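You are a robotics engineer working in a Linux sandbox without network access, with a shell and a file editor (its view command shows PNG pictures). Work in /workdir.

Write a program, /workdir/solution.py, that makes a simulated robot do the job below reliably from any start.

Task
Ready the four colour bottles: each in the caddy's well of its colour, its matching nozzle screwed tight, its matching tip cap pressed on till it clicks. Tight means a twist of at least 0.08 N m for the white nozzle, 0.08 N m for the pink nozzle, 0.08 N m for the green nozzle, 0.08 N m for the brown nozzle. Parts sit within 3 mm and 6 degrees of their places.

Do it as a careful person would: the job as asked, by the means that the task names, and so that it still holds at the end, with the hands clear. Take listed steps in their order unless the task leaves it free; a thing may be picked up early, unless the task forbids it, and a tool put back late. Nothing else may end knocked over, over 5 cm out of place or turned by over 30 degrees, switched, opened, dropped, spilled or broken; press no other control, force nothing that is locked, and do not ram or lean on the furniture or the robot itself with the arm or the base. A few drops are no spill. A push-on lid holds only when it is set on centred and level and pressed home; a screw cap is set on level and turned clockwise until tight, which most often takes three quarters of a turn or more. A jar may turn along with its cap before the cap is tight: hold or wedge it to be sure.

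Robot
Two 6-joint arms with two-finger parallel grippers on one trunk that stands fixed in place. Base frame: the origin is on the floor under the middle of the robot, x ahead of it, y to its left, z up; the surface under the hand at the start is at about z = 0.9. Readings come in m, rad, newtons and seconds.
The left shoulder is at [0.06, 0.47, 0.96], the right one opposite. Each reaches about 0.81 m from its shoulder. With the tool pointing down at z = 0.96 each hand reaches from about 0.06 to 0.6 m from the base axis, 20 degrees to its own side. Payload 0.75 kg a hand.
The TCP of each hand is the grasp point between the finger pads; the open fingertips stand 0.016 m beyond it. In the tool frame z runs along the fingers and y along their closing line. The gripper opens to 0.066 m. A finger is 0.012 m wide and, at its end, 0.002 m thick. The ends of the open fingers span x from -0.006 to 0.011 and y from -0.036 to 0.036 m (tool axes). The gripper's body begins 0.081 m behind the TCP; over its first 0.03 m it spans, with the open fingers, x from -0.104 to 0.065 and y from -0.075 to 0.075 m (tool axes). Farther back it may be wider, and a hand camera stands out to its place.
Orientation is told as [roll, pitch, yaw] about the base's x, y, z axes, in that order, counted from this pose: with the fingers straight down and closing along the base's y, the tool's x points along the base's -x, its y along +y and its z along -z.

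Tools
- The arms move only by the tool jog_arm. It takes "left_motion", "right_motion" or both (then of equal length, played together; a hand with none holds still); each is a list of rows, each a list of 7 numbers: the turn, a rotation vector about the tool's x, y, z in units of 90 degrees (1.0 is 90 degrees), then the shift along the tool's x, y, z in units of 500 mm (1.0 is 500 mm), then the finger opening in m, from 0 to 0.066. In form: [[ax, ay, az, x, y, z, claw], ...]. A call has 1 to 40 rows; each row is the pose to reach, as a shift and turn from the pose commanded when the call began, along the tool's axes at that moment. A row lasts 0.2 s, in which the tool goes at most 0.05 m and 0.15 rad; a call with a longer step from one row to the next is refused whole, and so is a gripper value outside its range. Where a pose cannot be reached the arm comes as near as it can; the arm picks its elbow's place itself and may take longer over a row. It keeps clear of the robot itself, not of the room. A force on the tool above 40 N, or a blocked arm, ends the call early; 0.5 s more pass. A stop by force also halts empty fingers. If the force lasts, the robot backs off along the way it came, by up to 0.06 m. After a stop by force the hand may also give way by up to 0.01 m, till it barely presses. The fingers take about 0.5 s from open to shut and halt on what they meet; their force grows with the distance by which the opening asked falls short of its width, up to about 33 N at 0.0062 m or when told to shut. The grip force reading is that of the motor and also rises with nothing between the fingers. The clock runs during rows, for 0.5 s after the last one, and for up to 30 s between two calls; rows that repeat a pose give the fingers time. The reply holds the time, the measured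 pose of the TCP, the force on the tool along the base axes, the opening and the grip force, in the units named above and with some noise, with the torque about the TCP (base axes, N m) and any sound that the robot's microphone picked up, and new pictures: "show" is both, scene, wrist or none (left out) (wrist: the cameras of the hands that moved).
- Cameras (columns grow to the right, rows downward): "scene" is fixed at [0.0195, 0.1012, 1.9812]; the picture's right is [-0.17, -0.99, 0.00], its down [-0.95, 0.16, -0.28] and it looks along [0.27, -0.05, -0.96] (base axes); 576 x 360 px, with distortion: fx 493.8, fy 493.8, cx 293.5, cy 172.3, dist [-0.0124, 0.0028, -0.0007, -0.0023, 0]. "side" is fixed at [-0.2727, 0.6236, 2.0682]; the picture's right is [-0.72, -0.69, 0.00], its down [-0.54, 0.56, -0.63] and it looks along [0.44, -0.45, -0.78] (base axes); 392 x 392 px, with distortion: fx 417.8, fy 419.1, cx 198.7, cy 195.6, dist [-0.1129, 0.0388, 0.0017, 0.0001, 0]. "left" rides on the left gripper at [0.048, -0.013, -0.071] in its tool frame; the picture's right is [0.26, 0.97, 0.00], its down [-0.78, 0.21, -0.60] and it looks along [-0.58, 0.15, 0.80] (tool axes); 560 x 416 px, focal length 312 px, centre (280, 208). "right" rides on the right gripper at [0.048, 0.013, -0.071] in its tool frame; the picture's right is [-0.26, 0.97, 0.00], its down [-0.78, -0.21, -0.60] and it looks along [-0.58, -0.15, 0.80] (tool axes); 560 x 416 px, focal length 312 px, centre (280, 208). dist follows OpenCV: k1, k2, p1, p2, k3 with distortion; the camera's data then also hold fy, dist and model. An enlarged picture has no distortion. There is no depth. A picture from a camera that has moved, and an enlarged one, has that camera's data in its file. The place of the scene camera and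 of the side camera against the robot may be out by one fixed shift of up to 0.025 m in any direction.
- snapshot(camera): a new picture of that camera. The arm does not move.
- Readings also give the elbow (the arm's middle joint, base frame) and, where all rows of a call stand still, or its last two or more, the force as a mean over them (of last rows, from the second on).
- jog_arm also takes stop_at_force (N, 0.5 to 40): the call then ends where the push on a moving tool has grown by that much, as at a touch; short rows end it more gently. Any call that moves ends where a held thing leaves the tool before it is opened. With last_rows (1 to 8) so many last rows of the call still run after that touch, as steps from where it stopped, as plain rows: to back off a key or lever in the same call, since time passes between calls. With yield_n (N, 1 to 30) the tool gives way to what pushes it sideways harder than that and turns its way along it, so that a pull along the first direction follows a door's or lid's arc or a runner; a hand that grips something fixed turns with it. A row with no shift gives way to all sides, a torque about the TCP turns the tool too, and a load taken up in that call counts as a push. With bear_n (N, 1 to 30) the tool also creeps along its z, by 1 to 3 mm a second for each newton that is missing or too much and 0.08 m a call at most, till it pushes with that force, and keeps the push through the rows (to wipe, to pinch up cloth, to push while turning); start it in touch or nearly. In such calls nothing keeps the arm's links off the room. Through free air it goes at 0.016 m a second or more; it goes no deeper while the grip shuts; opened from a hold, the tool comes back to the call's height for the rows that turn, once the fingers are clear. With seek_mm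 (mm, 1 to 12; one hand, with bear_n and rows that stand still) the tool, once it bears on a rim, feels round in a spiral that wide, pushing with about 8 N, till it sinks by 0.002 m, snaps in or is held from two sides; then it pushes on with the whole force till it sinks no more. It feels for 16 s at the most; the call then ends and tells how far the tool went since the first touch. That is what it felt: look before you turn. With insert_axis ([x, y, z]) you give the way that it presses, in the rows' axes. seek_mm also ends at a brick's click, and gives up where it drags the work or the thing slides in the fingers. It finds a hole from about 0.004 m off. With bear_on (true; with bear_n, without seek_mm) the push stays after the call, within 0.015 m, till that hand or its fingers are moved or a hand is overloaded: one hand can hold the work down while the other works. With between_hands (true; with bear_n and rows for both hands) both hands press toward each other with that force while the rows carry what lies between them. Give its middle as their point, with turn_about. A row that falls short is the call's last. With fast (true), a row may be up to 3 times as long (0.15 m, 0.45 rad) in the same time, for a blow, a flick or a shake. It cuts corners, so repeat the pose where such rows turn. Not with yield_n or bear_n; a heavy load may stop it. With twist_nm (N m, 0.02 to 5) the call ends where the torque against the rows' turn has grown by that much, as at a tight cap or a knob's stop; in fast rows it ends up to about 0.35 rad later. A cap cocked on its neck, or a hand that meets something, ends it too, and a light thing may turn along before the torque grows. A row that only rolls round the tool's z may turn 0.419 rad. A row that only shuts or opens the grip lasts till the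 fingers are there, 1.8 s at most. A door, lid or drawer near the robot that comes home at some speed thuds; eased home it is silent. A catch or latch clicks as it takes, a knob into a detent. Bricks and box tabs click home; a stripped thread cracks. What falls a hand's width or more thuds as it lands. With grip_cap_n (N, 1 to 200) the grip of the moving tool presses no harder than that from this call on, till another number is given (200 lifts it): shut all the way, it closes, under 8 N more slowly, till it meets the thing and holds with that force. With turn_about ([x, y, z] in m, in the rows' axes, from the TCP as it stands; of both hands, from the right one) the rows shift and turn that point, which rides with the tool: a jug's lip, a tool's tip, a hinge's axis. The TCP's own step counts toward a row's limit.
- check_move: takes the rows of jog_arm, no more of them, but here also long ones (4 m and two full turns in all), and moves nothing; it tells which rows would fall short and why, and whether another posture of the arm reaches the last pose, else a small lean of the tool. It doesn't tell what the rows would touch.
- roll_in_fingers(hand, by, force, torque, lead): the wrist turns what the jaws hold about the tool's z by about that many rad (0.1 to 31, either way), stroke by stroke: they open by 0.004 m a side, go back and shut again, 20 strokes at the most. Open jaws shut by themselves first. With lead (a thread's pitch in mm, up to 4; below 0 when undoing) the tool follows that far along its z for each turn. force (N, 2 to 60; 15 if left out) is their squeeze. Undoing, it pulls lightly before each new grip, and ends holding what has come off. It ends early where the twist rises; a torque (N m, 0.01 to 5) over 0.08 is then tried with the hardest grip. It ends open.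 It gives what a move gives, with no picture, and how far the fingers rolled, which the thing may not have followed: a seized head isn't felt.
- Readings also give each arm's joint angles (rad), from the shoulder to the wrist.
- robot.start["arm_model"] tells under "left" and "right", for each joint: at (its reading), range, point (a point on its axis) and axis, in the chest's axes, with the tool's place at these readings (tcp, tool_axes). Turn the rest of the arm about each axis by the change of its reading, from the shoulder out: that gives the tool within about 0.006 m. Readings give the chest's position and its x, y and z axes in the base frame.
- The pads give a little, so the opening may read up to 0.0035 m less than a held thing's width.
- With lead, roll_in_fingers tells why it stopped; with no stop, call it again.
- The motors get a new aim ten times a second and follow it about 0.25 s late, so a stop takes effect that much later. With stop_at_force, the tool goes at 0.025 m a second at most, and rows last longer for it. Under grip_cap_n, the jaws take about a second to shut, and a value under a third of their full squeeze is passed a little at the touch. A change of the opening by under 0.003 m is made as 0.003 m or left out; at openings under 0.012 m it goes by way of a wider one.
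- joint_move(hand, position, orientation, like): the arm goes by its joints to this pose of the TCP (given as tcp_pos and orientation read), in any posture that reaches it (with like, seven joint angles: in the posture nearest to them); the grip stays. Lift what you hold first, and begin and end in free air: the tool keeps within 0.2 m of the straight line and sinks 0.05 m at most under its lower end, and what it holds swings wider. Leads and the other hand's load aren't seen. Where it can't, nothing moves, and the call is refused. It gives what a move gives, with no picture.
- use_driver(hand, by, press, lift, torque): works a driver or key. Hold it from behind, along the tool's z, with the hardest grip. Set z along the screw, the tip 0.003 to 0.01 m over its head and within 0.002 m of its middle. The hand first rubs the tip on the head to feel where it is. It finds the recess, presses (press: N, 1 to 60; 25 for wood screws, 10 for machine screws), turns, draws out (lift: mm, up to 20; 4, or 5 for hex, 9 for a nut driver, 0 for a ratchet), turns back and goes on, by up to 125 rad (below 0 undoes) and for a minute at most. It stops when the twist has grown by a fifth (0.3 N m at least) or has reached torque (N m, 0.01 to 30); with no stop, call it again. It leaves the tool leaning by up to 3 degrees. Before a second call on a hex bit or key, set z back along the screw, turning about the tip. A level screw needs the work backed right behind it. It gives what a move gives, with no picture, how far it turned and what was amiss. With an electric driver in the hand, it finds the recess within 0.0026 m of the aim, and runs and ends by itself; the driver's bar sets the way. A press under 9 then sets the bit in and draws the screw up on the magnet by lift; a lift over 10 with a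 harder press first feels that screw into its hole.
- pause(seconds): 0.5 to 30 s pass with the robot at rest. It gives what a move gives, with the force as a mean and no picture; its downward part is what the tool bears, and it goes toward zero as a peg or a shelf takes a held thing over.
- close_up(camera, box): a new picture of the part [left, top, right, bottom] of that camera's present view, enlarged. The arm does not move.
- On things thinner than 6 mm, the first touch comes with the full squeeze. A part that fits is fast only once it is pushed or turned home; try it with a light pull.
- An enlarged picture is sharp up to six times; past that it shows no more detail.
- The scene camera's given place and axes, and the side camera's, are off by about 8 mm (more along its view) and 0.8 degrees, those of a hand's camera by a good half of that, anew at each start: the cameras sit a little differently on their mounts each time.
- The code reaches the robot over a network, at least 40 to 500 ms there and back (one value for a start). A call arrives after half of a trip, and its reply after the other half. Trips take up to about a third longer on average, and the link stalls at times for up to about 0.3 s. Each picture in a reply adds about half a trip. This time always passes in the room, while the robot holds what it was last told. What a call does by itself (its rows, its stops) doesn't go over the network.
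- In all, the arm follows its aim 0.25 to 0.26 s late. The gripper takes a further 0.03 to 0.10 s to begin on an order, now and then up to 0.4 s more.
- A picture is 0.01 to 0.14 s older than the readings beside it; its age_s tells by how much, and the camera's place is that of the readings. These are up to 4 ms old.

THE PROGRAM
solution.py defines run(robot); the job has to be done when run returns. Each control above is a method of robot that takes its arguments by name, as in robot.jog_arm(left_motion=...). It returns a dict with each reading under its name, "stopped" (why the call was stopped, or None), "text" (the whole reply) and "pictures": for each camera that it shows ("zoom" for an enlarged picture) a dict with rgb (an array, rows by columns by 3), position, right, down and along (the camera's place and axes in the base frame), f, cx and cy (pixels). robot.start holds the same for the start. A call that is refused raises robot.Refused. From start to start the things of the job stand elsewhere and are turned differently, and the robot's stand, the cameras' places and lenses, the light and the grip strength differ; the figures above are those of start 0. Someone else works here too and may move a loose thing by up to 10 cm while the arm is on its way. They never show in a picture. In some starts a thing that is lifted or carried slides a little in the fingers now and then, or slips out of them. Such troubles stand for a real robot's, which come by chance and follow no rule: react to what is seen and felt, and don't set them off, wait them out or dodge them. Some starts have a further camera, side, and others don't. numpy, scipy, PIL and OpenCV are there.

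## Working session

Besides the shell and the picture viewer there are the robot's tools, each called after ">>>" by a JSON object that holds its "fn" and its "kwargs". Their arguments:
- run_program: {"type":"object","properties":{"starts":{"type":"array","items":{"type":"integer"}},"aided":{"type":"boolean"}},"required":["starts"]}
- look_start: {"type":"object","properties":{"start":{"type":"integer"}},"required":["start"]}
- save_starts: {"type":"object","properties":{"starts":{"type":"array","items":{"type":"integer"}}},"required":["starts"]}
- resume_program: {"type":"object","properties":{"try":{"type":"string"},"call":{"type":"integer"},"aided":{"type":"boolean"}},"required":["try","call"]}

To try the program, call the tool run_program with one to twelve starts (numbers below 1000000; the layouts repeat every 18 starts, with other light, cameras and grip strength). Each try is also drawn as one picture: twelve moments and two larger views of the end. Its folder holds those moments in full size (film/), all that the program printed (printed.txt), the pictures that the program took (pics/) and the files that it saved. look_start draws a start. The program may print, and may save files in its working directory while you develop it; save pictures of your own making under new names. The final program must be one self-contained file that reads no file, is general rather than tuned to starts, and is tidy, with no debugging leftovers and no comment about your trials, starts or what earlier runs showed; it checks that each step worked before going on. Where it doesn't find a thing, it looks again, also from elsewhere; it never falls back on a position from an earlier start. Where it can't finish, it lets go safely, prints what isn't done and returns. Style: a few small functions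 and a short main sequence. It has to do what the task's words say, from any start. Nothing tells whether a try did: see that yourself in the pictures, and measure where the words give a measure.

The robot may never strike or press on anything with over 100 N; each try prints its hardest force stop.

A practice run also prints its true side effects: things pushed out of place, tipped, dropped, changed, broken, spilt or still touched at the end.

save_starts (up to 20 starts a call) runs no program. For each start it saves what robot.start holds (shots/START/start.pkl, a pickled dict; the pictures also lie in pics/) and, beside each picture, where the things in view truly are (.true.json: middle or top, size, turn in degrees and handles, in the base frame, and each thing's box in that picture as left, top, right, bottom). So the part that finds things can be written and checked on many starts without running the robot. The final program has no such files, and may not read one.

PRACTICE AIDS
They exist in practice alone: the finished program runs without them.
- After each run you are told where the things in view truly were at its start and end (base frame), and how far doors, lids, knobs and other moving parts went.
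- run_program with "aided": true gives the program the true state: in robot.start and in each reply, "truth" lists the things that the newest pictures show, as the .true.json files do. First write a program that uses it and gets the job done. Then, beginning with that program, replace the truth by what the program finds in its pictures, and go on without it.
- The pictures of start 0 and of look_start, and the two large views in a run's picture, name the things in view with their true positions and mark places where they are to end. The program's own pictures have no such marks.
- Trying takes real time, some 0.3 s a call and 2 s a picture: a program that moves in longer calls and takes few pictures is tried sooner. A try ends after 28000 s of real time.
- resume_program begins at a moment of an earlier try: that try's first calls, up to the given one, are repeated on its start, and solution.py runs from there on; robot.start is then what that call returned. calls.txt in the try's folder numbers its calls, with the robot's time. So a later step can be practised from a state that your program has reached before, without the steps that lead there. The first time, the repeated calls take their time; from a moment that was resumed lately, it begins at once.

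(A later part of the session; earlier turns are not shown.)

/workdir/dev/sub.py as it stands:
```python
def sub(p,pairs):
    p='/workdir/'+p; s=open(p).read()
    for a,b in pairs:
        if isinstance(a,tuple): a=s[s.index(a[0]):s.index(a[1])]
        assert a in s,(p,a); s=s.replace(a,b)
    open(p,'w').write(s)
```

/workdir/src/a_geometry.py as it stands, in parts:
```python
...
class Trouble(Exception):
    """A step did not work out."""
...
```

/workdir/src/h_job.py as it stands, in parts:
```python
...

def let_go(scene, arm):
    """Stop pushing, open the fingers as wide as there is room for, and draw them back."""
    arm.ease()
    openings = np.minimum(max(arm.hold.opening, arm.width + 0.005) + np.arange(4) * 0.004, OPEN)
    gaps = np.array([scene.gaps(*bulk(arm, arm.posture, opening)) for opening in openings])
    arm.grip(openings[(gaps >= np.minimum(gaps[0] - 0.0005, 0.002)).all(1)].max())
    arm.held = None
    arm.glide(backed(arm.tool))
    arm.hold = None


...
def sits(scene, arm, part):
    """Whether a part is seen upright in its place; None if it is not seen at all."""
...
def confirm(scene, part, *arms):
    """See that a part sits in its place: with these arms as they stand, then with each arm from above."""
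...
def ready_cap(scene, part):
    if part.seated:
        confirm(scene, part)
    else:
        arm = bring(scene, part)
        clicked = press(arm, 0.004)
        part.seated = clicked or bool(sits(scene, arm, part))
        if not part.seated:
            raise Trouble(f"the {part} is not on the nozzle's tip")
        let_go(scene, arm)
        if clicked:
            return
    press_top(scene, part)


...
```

```bash
cd /workdir && cp -r src old/src_055 && python3 - <<'E'
import sys; sys.path.insert(0,'dev')
from sub import sub
sub('src/h_job.py', [('''        part.seated = clicked or bool(sits(scene, arm, part))
        if not part.seated:
            raise Trouble(f"the {part} is not on the nozzle's tip")
        let_go(scene, arm)
        if clicked:
            return
''','''        let_go(scene, arm)
        if clicked:
            return
        confirm(scene, part, arm)
''')])
E
./build.sh && python3 dev/lint.py solution.py; wc solution.py; cat src/a_geometry.py src/b_views.py src/b_views2.py
```

```text
unused globals []
 1670  9881 77340 solution.py
"""Ready four colour bottles: bottles into the caddy, nozzles screwed tight, tip caps clicked on.

Each hand is first calibrated on its own fingers and on the caddy. Things are found by fitting
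their shapes to the pictures of the hand cameras, and are looked at again before and after each step.
Lengths are in m, angles in rad, poses are 4 x 4 matrices in the base frame.
"""
import copy
import itertools

import cv2
import numpy as np
from numpy.linalg import inv, norm
from scipy.optimize import least_squares
from scipy.spatial.transform import Rotation

X, Y, UP = np.eye(3)
DEG = np.pi / 180
COLOURS = ("white", "pink", "green", "brown")
TABLE = 0.9


class Trouble(Exception):
    """A step did not work out."""


class Stopped(Trouble):
    """The robot ended a move early."""


# ---------------------------------------------------------------- geometry

def unit(v):
    return np.asarray(v, float) / norm(v, axis=-1, keepdims=True)


def turn(vector):
    return cv2.Rodrigues(np.asarray(vector, float))[0]


def rotvec(R):
    return Rotation.from_matrix(R).as_rotvec()


def pose(R=np.eye(3), p=(0, 0, 0)):
    T = np.eye(4)
    T[:3, :3], T[:3, 3] = R, p
    return T


def apply(T, points):
    return np.asarray(points) @ T[:3, :3].T + T[:3, 3]


def shifted(T, by):
    return pose(T[:3, :3], T[:3, 3] + by)


def nudged(T, step):
    """T turned by step[:3] about its own origin and shifted by step[3:]."""
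    return pose(turn(step[:3]) @ T[:3, :3], T[:3, 3] + step[3:])


def between(A, B):
    """The step that nudges A into B."""
    return np.r_[rotvec(B[:3, :3] @ A[:3, :3].T), B[:3, 3] - A[:3, 3]]


def line(A, B, step, arc):
    """Poses from A (left out) to B, no farther apart than this step and arc."""
    way = between(A, B)
    count = int(max(norm(way[:3]) / arc, norm(way[3:]) / step)) + 1
    return [nudged(A, way * k / count) for k in range(1, count + 1)]


def angle(a, b):
    return np.arccos(np.clip(unit(a) @ unit(b), -1, 1))


def heading(azimuth):
    return np.array([np.cos(azimuth), np.sin(azimuth), 0])


def azimuth_of(v):
    return np.arctan2(v[1], v[0])


def frame(axis, p=(0, 0, 0)):
    """A pose whose z is the given axis."""
    z = unit(axis)
    x = unit(np.cross(Y if abs(z[1]) < 0.9 else X, z))
    return pose(np.stack([x, np.cross(z, x), z], 1), p)


def leaning(azimuth, tilt, roll=0.0):
    """Axes of a tool whose fingers lean from straight down toward the azimuth."""
    return turn(UP * azimuth) @ turn(Y * (np.pi - tilt)) @ turn(UP * roll)


# ---------------------------------------------------------------- kinematics

UPPER_ARM, FOREARM, HAND = np.array([0.0596, 0, 0.3]), 0.3, 0.1997
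LOWEST = np.array([-1.9, -1.815, 0.5, -3.054, 0.15, -3.054])
HIGHEST = np.array([1.9, 1.221, 3.106, 3.054, 2.199, 3.054])
STIFFNESS = np.array([43, 250, 235, 67, 80, 16])


def forward(shoulder, q, links=False):
    """The tool's pose at these joint angles; with links, also the elbow and the wrist."""
    upper = turn(UP * q[0]) @ turn(Y * q[1])
    fore = upper @ turn(Y * q[2])
    R = fore @ turn(UP * q[3]) @ turn(Y * q[4]) @ turn(UP * q[5])
    elbow = shoulder + upper @ UPPER_ARM
    wrist = elbow + fore[:, 2] * FOREARM
    T = pose(R, wrist + R[:, 2] * HAND)
    return (T, elbow, wrist) if links else T


def inverse(shoulder, T):
    """Joint angles for a pose, with the wrist bent forward; the arm is stretched out if the pose is too far."""
    wrist = T[:3, 3] - T[:3, 2] * HAND - shoulder
    upper, crank = norm(UPPER_ARM), np.arctan2(UPPER_ARM[0], UPPER_ARM[2])
    bend = (wrist @ wrist - upper ** 2 - FOREARM ** 2) / (2 * upper * FOREARM)
    bend, swing = np.arccos(np.clip(bend, -1, 1)), np.arctan2(wrist[1], wrist[0])
    lift = (np.arctan2(norm(wrist[:2]), wrist[2]) - crank
            - np.arctan2(FOREARM * np.sin(bend), upper + FOREARM * np.cos(bend)))
    M = (turn(UP * swing) @ turn(Y * (lift + bend + crank))).T @ T[:3, :3]
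    return np.array([swing, lift, bend + crank, np.arctan2(M[1, 2], M[0, 2]),
                     np.arccos(np.clip(M[2, 2], -1, 1)), np.arctan2(M[2, 1], -M[2, 0])])


def leeway(q):
    """How far the joints stay from their limits, from a straight elbow or wrist, and from folding over the shoulder."""
    ahead = (turn(Y * q[1]) @ UPPER_ARM)[0] + FOREARM * np.sin(q[1] + q[2])
    return min((q - LOWEST).min(), (HIGHEST - q).min(), 4 * (ahead - 0.06))


def sag(shoulder, q):
    """How far the soft joints hang below their command under the arm's own weight."""
    T, elbow, wrist = forward(shoulder, q, links=True)
    ahead = heading(q[0])
    hand = (T[:3, :3] @ [-0.01, 0, 0.08]) * 0.7
    at_elbow = (wrist - elbow) * 1.075 + hand
    at_shoulder = (elbow - shoulder) * 2.0 + at_elbow
    torque = 9.81 * np.cross(hand, -UP)
    roll = unit(wrist - elbow)
    pitch = turn(roll * q[3]) @ np.cross(UP, ahead)
    return np.array([0, 0.030 * at_shoulder @ ahead, 0.034 * at_elbow @ ahead,
                     0.015 * torque @ roll, 0.012 * torque @ pitch, 0])


def windup(shoulder, q, force):
    """How far the commands must lead the soft joints for the tool to push with this force."""
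    slopes = [forward(shoulder, q + step)[:3, 3] - forward(shoulder, q)[:3, 3] for step in np.eye(6) * 1e-4]
    return np.dot(slopes, force) * 1e4 / STIFFNESS


# ---------------------------------------------------------------- pictures and edge fitting

def camera_pose(picture):
    axes = np.stack([picture["right"], picture["down"], picture["along"]], 1)
    return pose(Rotation.from_matrix(axes).as_matrix(), picture["position"])


class View:
    """A picture, the pose of its camera, and the pixels that no finger hides."""

    def __init__(self, picture, T, gains=1.0):
        self.image = cv2.GaussianBlur(np.asarray(picture["rgb"] * gains, np.float32), (0, 0), 0.7)
        self.f, self.centre, self.T = picture["f"], np.array([picture["cx"], picture["cy"]]), T
        self.free = np.ones(self.image.shape[:2], np.float32)
        self.free[:2] = self.free[-2:] = self.free[:, :2] = self.free[:, -2:] = 0
        self.inside = self.outside = np.ones_like(self.free)

    def project(self, points, T=None):
        T = self.T if T is None else T
        local = (np.asarray(points) - T[:3, 3]) @ T[:3, :3]
        return self.centre + self.f * local[..., :2] / np.maximum(local[..., 2:], 0.005)

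    def hide(self, points):
        """Mark what lies behind the hull of these points as hidden."""
        hull = cv2.convexHull(np.clip(self.project(points), -2e4, 2e4).astype(np.int32))
        cv2.fillConvexPoly(self.free, hull, 0)
        cv2.polylines(self.free, [hull], True, 0, int(3 + self.f / 200))

    def sees(self, pixels):
        return sample(self.free, pixels) > 0.99

    def expect(self, colour):
        """Make edges count for less unless they have this colour inside them and another outside."""
        soft = cv2.GaussianBlur(self.image, (0, 0), 1)
        light, a, b = np.moveaxis(tones(soft), -1, 0)
        if colour == "white":
            self.inside = 0.3 + 0.7 * np.exp(-(a * a + b * b) / 0.2)
        else:
            own = np.minimum(2 * likeness(soft, colour), 1).astype(np.float32)
            self.inside, self.outside = np.maximum(own, np.clip((1.95 - light) / 0.15, 0.3, 1)), 1 - 0.6 * own

    def fitness(self, pixels, across):
        return sample(self.inside, pixels - across) * sample(self.outside, pixels + across)

    def normals(self, points, tangents, T=None):
        pixels = self.project(points, T)
        along = unit(self.project(points + 1e-5 * tangents, T) - pixels + 1e-12)
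        return pixels, along[:, ::-1] * [-1, 1]

    def edges(self, pixels, normals, reach):
        """The likeliest colour edge across each outline point: its pixel and its strength."""
        steps = np.arange(-reach - 1, reach + 1.01, 0.5)
        spots = pixels[:, None] + steps[:, None] * normals[:, None]
        along = 1.5 * normals[:, None, ::-1] * [-1, 1]
        profile = np.mean([sample(self.image, spots + side * along) for side in (-1, 0, 1)], 0)
        slope = norm(profile[:, 2:] - profile[:, :-2], axis=-1)
        before, here, after = slope[:, :-2], slope[:, 1:-1], slope[:, 2:]
        strength = here * (here >= before) * (here >= after) * self.fitness(spots[:, 2:-2], 5 * normals[:, None])
        best = np.arange(len(pixels)), (strength * np.exp(-(steps[2:-2] / reach) ** 2)).argmax(1)
        a, b, c = before[best], here[best], after[best]
        offset = steps[2:-2][best[1]] + 0.5 * np.clip(0.5 * (a - c) / np.minimum(a - 2 * b + c, -1e-6), -1, 1)
        found = pixels + offset[:, None] * normals
        return found, b * (strength[best] > 0) * self.sees(found)


def sample(image, pixels):
    """The image's values at pixel positions; zero outside it."""
    flat = np.asarray(pixels, np.float32).reshape(-1, 2) - 0.5
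    grid = np.resize(flat, (-(-len(flat) // 512), 512, 2))
    values = cv2.remap(image, grid, None, cv2.INTER_LINEAR).reshape(-1, *image.shape[2:])
    return values[:len(flat)].reshape(*np.shape(pixels)[:-1], *image.shape[2:])


def tones(rgb):
    """Brightness, red against green, and green against blue; the light only shifts these."""
    logs = np.log(np.asarray(rgb, np.float32) + 8)
    return logs @ np.array([[0.17, 2, 0], [0.17, -2, 1.5], [0.17, 0, -1.5]], np.float32)


def grey_gains(views):
    """Factors for red, green and blue that make the table in these views grey."""
    pixels = np.vstack([view.image[::4, ::4].reshape(-1, 3) for view in views])
    light, a, b = tones(pixels).T
    table = pixels[(light > np.median(light)) & (np.hypot(a, b) < 0.35) & (pixels.max(1) < 245)]
    return np.median(table.mean(1, keepdims=True) / table, 0) if len(table) else np.ones(3)


def solve(residuals, size, scale):
    return least_squares(residuals, np.zeros(size), loss="cauchy", f_scale=scale, x_scale=0.01, max_nfev=8).x


class Trace:
    """Outline points of a shape, and the edges found for them in one view."""

    def __init__(self, view, points, pixels, normals, reach, weakest=4):
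        found, strength = view.edges(pixels, normals, reach)
        keep = strength > weakest
        self.view, self.shown, self.strength = view, int(view.sees(pixels).sum()), strength[keep]
        self.points, self.found, self.normals = points[keep], found[keep], normals[keep]

    def misses(self, T, camera=None):
        """Distances in pixels between those edges and the shape at pose T."""
        return ((self.view.project(apply(T, self.points), camera) - self.found) * self.normals).sum(1)


def trace_edges(view, T, points, tangents, reach, camera=None, weakest=4):
    return Trace(view, points, *view.normals(apply(T, points), tangents @ T[:3, :3].T, camera), reach, weakest)


# ---------------------------------------------------------------- the fingers

FINGER_END = np.array([0.0029, 0, 0.0163])


def finger_edges(opening):
    """Points and directions, in the tool frame, of the straight edges at the ends of both fingers."""
    lines = (([0.0049, 0.0023, 0], [0.2103, 0.4236, -1], np.linspace(0.001, 0.022, 12)),
             ([-0.0049, 0, 0], [-0.3494, 0.097, -1], np.linspace(0.001, 0.04, 16)),
             ([-0.0049, 0, 0], [1, 0, 0], np.linspace(0.0015, 0.0085, 8)))
    points = np.vstack([FINGER_END + Y * opening / 2 + a + np.outer(t, d) for a, d, t in lines])
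    tangents = np.vstack([np.tile(d, (len(t), 1)) for a, d, t in lines])
    return np.vstack([points, points * [1, -1, 1]]), np.vstack([tangents, tangents * [1, -1, 1]])


BLADE = np.array([(-4.9, 0, 0), (4.9, 0, 0), (-4.9, 2.3, 0), (4.9, 2.3, 0),
                  (-31, 7.3, -75), (-31, 11.5, -75), (16, 4.8, -53), (16, 24.7, -53)]) / 1000
KNUCKLE = np.array([(18 + 6.7 * np.cos(a), y, -64.7 + 6.7 * np.sin(a)) for a in np.arange(7) * 30 * DEG
                    for y in (7.7, 25.7)] + [(x, y, -96) for x in (-20, 25) for y in (9, 25.7)]) / 1000


def finger(block, opening, side):
    return (FINGER_END + Y * opening / 2 + block) * [1, side, 1]


def hide_fingers(view, tool, opening):
    for side, block in itertools.product((1, -1), (BLADE, KNUCKLE)):
        view.hide(apply(tool, finger(block, opening, side)))


def fit_mount(mount, shots):
    """The camera's true pose in the tool frame from (view, opening) pairs, and the share of edges that fit."""
    view, opening = shots[0]
    points, tangents = finger_edges(opening)
    across = 5 * view.normals(points, tangents, mount)[1]
    shifts = list(itertools.product(range(-10, 11), range(-10, 11), range(-12, 21))) @ mount[:3, :3].T * 0.0015
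    pixels, grey = view.project(points - shifts[:, None], mount), view.image.max(2)
    sides = sample(grey, pixels + across), sample(grey, pixels - across)
    contrast = np.clip(abs(sides[0] - sides[1]), 0, 60) * (np.minimum(*sides) < 80)
    step = np.r_[0, 0, 0, shifts[(contrast.sum(1) - 5e5 * (shifts ** 2).sum(1)).argmax()]]
    for reach in (8, 5, 3, 2):
        traces = [trace_edges(v, np.eye(4), *finger_edges(w), reach, nudged(mount, step), 15) for v, w in shots]

        def misses(x):
            return np.concatenate([t.misses(np.eye(4), nudged(mount, step + x)) for t in traces])

        step = step + solve(lambda x: np.r_[misses(x), 30 * (step + x)], 6, reach / 4)
    return nudged(mount, step), (abs(misses(np.zeros(6))) < 0.7).sum() / len(points) / len(shots)


# ---------------------------------------------------------------- the caddy

CADDY_SIZE, WELL_RADIUS = np.array([0.288, 0.09, 0.042]), 0.0232
WELLS = {colour: np.array([(k - 1.5) * 0.068, 0.0072, 0]) for k, colour in enumerate(COLOURS)}
LABEL_SIZE, LABEL_SHIFT = (0.048, 0.017), -0.0395 * Y
LABEL_RGB = dict(white=(215, 208, 205), pink=(200, 95, 130), green=(100, 150, 80), brown=(88, 65, 56))


def rectangle(centre, width, depth, step):
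    points, tangents = [], []
    for along, out, length, gap in ((X, Y, width, depth), (Y, X, depth, width)):
        count = round(length / step)
        for t, side in itertools.product((np.arange(count) + 0.5) / count - 0.5, (0.5, -0.5)):
            points.append(centre + along * t * length + out * side * gap)
            tangents.append(along)
    return np.array(points), np.array(tangents)


def caddy_edges():
    """Points and directions of the edges on the caddy's top, whose middle is the origin."""
    ring = np.array([heading(a) for a in np.arange(24) * 15 * DEG])
    lines = [rectangle(np.zeros(3), *CADDY_SIZE[:2], 0.0075)]
    for well in WELLS.values():
        lines += [(well + WELL_RADIUS * ring - 0.002 * UP, np.cross(UP, ring)),
                  rectangle(well + LABEL_SHIFT, *LABEL_SIZE, 0.004)]
    return [np.vstack(part) for part in zip(*lines)]


def caddy_spots():
    """Points on the caddy's top and the tones expected there."""
    spots = [((x, y, 0), (178, 138, 90)) for x in np.linspace(-0.136, 0.136, 5) for y in (-0.03, 0.005, 0.036)]
    for colour, well in WELLS.items():
        spots += [(well + 0.012 * heading(a * DEG), (72, 52, 34)) for a in (30, 150, 270)]
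        spots += [(well + LABEL_SHIFT + x * X, LABEL_RGB[colour]) for x in (-0.012, 0.012)]
    return np.array([s[0] for s in spots]), tones([s[1] for s in spots])


CADDY_EDGES, CADDY_SPOTS = caddy_edges(), caddy_spots()


def caddy_pose(x, y, yaw):
    return pose(turn(UP * yaw), (x, y, TABLE + CADDY_SIZE[2]))


def search_caddy(view, middle, span, yaws):
    """The caddy's pose within span of middle at which the colours match best."""
    spots, expected = CADDY_SPOTS
    steps = np.arange(-span, span + 1e-6, 0.006)
    places = np.array([(middle[0] + x, middle[1] + y, 0) for x in steps for y in steps])
    image, best = tones(view.image), (None, -1.0)
    for yaw in yaws:
        pixels = view.project(places[:, None] + apply(caddy_pose(0, 0, yaw), spots))
        seen = view.sees(pixels)[..., None]
        count = seen.sum(1, keepdims=True) + 1e-6
        a, b = ((t - (t * seen).sum(1, keepdims=True) / count) * seen for t in (sample(image, pixels), expected))
        match = (a * b).sum((1, 2)) / np.sqrt((a * a).sum((1, 2)) * (b * b).sum((1, 2)) + 1e-6)
        match *= np.minimum(count.ravel() / (0.7 * len(spots)), 1)
        if match.max() > best[1]:
            best = caddy_pose(*places[match.argmax(), :2], yaw), match.max()
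    return best[0]


def trace_caddy(view, caddy):
    """Let the caddy's edges settle on a view from a rough pose; returns the edges that fit, or None, and its pose."""
    settled = caddy
    for reach in (10, 7, 5, 3, 2, 1.5):
        trace = trace_edges(view, settled, *CADDY_EDGES, reach)
        if len(trace.points) < 60:
            return None, caddy
        settled = nudged(settled, solve(lambda x: trace.misses(nudged(settled, x)), 6, reach / 4))
    good = abs(trace.misses(settled)) < 0.6
    trace.points, trace.found, trace.normals = trace.points[good], trace.found[good], trace.normals[good]
    return trace if good.sum() > max(120, 0.62 * trace.shown) else None, caddy


# ---------------------------------------------------------------- bottles, nozzles and caps

class Shape:
    """A solid of revolution about z, made of convex pieces given as (height, radius) in mm.

    It can rest at the given tilts (degrees). A grip is (height, width, depth in the fingers, opening) in mm.
    Set loosely in its place it overlaps its seat by sunk, and made fast it goes deeper by draw (mm).
    """

    def __init__(self, name, pieces, tilts=(0,), grips=(), sunk=0, draw=0):
        ring = np.array([heading(a) for a in np.arange(40) * 9 * DEG])
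        self.pieces = [np.vstack([ring * r + UP * z for z, r in piece]) / 1000 for piece in pieces]
        self.name, self.tilts, self.points = name, np.array(tilts) * DEG, np.vstack(self.pieces)
        self.radius, _, self.length = self.points.max(0)
        self.grips, self.sunk, self.draw = np.array(grips) / 1000, sunk / 1000, draw / 1000
        self.drums = np.array([(p[:, 2].min(), p[:, 2].max(), p[:, 0].max()) for p in self.pieces])

    def resting(self, spot, tilt, azimuth):
        """Its pose when it rests with its middle over the spot."""
        T = pose(turn(UP * azimuth) @ turn(Y * tilt))
        return shifted(T, spot - np.r_[self.middle(T)[:2], self.foot(T)])

    def foot(self, T):
        return apply(T, self.points)[:, 2].min()

    def distance(self, T, points):
        """How far the points lie outside it."""
        local = (points - T[:3, 3]) @ T[:3, :3]
        out, z = norm(local[:, :2], axis=1), local[:, 2]
        return np.min([np.maximum(out - r, np.maximum(low - z, z - high)) for low, high, r in self.drums], 0)

    def middle(self, T):
        return apply(T, UP * self.length / 2)

    def outline(self, view, T, count=160):
        """Points of the silhouette, their pixels and their outward normals."""
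        flats = [view.project(apply(T, piece)).astype(np.float32) for piece in self.pieces]
        hulls = [cv2.convexHull(flat, returnPoints=False).ravel() for flat in flats]
        step = max(2.0, sum(cv2.arcLength(f[h], True) for f, h in zip(flats, hulls)) / count)
        found = []
        for k, (piece, flat, a) in enumerate(zip(self.pieces, flats, hulls)):
            b = np.roll(a, -1)
            marks = np.r_[0, np.cumsum(norm(flat[b] - flat[a], axis=1))]
            at = np.arange(step / 2, marks[-1], step)
            edge = np.searchsorted(marks, at) - 1
            share = ((at - marks[edge]) / np.diff(marks)[edge])[:, None]
            points = piece[a[edge]] * (1 - share) + piece[b[edge]] * share
            pixels, clear = view.project(apply(T, points)), np.ones(len(at), bool)
            for other in (f[h] for j, (f, h) in enumerate(zip(flats, hulls)) if j != k):
                clear &= np.array([cv2.pointPolygonTest(other, p, True) < -1 for p in pixels.tolist()], bool)
            found.append((points[clear], pixels[clear], unit(flat[b] - flat[a])[edge][clear, ::-1] * [1, -1]))
        return [np.vstack(part) for part in zip(*found)]

    def hide(self, view, T):
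        for piece in self.pieces:
            view.hide(apply(T, piece))


BOTTLE = Shape("bottle", [[(0, 19.4), (3, 22.5), (92.8, 22.5), (94.8, 21.5), (103.9, 10.1)],
                          [(103.9, 10.9), (117, 10.9), (119, 10.2)]],
               (0, 90), [(113, 21.8, 6.5, 34), (72, 45, 10, 60)], 30)
NOZZLE = Shape("nozzle", [[(0, 14.85), (0.3, 15), (15, 15), (15.7, 14.3)], [(15.7, 7.2), (33.7, 5.15)],
                          [(33.7, 2.96), (42.7, 2.96), (44.8, 1.83)]],
               (0, 114, 90), [(9, 30, 6, 42), (9, 30, 5, 36)], 8.3, 4.5)
CAP = Shape("tip cap", [[(0, 6.5), (16.3, 6.5), (17.3, 5.97), (19, 3)]],
            (0, 90), [(9.5, 13, 4.5, 22), (9.5, 13, 3, 18)], 9.8, 1)

RESTING = (0.02, 0.02, 0.4, 0.01, 0.01, 0.003)
SEATED = (0.02, 0.02, 0.4, 0.002, 0.002, 0.002)
ASKEW = (0.2, 0.2, 0.4, 0.01, 0.01, 0.005)
GRIPPED = (0.03, 0.1, 0.03, 0.003, 0.001, 0.003)


def fit_shape(shape, view, T, slack=RESTING, axes=np.eye(3), widest=0.004):
    """Let a shape's outline settle on a view; returns its pose and the share of the outline that fits.

    Slack tells how far it may turn about and shift along the given axes; widest, how far edges are looked for.
    """
    middle, step = pose(p=shape.middle(T)), np.zeros(6)
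    pixel = norm(shape.middle(T) - view.T[:3, 3]) / view.f

    def moved(x):
        return middle @ pose(turn(axes @ x[:3]), axes @ x[3:]) @ inv(middle) @ T

    for reach in np.r_[np.geomspace(widest, 0.0004, 6), 0.0004]:
        trace = Trace(view, *shape.outline(view, moved(step)), max(1.5, reach / pixel), 1.5)
        sure = np.minimum((trace.strength - 1.5) / 5, 1)
        for _ in range(3):
            misses = np.array([trace.misses(moved(x)) * pixel for x in step + np.eye(7, 6, -1) * 1e-5])
            slopes = (misses[1:] - misses[0]) / 1e-5
            weighted = slopes * sure * (reach / 0.002) / (reach ** 2 / 4 + 4 * misses[0] ** 2)
            step -= np.linalg.solve(weighted @ slopes.T + np.diag(np.power(slack, -2.0)),
                                    weighted @ misses[0] + step / np.square(slack))
    good = abs(trace.misses(moved(step))) < max(0.7, 0.00025 / pixel)
    return moved(step), sure[good].sum() / max(trace.shown, 30)


HUES = dict(pink=-18, brown=21, green=128, board=214)


def likeness(rgb, colour):
    """How much (0 to 1) pixels look like the colour."""
    light, a, b = np.moveaxis(tones(rgb), -1, 0)
    if colour == "white":
        return np.exp(-(a * a + b * b) / 0.03) * np.clip((light - 2.1) / 0.2, 0, 1)
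    off = np.angle((a + 1j * b) * np.exp(-1j * HUES[colour] * DEG))
    return np.exp(-(off / 0.35) ** 2) * np.clip(np.hypot(a, b) / 0.15 - 0.8, 0, 1)


def colour_of(shape, view, T):
    """The colour that the shape's lower half shows toward the camera, or None."""
    side = unit(apply(inv(T), view.T[:3, 3]) * [1, 1, 0] + 1e-9) * shape.radius * 0.8
    points = [turn(UP * a) @ side + UP * h * shape.drums[0, 1]
              for a in np.linspace(-0.9, 0.9, 9) for h in np.linspace(0.12, 0.6, 9)]
    pixels = view.project(apply(T, points))
    shown = sample(view.image, pixels)[view.sees(pixels)]
    shares = {c: likeness(shown, c).sum() / max(len(shown), 10) * (0.5 if c == "white" else 1) for c in COLOURS}
    return max(shares, key=shares.get) if max(shares.values()) > 0.2 else None


def lattice(span, step, across=X, along=Y):
    steps = np.arange(-(span // step), span // step + 1) * step
    return np.array([across * a + along * b for a in steps for b in steps])


def rough_poses(shape, view, poses, shifts):
    """The poses, each at its best few shifts, ranked by the contrast across their outlines."""
    ranked = []
    for T in poses:
        points, _, normals = shape.outline(view, T, 50)
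        pixels = view.project(apply(T, points) + shifts[:, None])
        across = normals * shape.radius / 8 * view.f / norm(shape.middle(T) - view.T[:3, 3])
        contrast = norm(sample(view.image, pixels - across) - sample(view.image, pixels + across), axis=-1)
        seen = view.sees(pixels - across) & view.sees(pixels + across)
        votes = np.sqrt(np.minimum(contrast * view.fitness(pixels, across) / 50, 1))
        score = (votes * seen).sum(1) / (seen.sum(1) + 15)
        for _ in range(1 + 3 // len(poses)):
            ranked.append((score.max(), shifted(T, shifts[score.argmax()])))
            score[norm(shifts - shifts[score.argmax()], axis=1) < shape.radius / 3] = 0
    return [T for score, T in sorted(ranked, key=lambda entry: -entry[0])]


def recognise(shape, view, poses, span, slack=RESTING, axes=np.eye(3), plane=(X, Y)):
    """Of these poses, shifted in a plane by up to span, the one that fits best, and the share that fits."""
    starts = []
    for T in rough_poses(shape, view, poses, lattice(span, shape.radius / 7, *plane)):
        if len(starts) < 5 and all(len(poses) == 1 or angle(T[:3, 2], other[:3, 2]) > 0.3 for other in starts):
            starts.append(T)
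    return best_fit(fit_shape(shape, view, T, slack, axes, shape.radius / 4) for T in starts)


def best_fit(fits):
    return max(fits, key=lambda fit: fit[1])


def fit_near(shape, view, T, slack=RESTING, axes=np.eye(3)):
    return best_fit(fit_shape(shape, view, T, slack, axes, widest) for widest in (0.001, 0.004))


def fit_askew(shape, view, fit):
    """A fit of a resting shape, or a clearly better one in which it leans on something."""
    other = fit_near(shape, view, fit[0], ASKEW) if fit[1] < 0.85 else fit
    return other if other[1] > fit[1] + 0.12 else fit


def recognise_resting(shape, view, spot, span):
    """The best fit of a shape that rests, in any of its ways, within span of a spot."""
    return best_fit(recognise(shape, view, [shape.resting(spot, tilt, azimuth * DEG)
                                            for azimuth in range(0, 360, 10 if tilt else 360)], span)
                    for tilt in shape.tilts)
```

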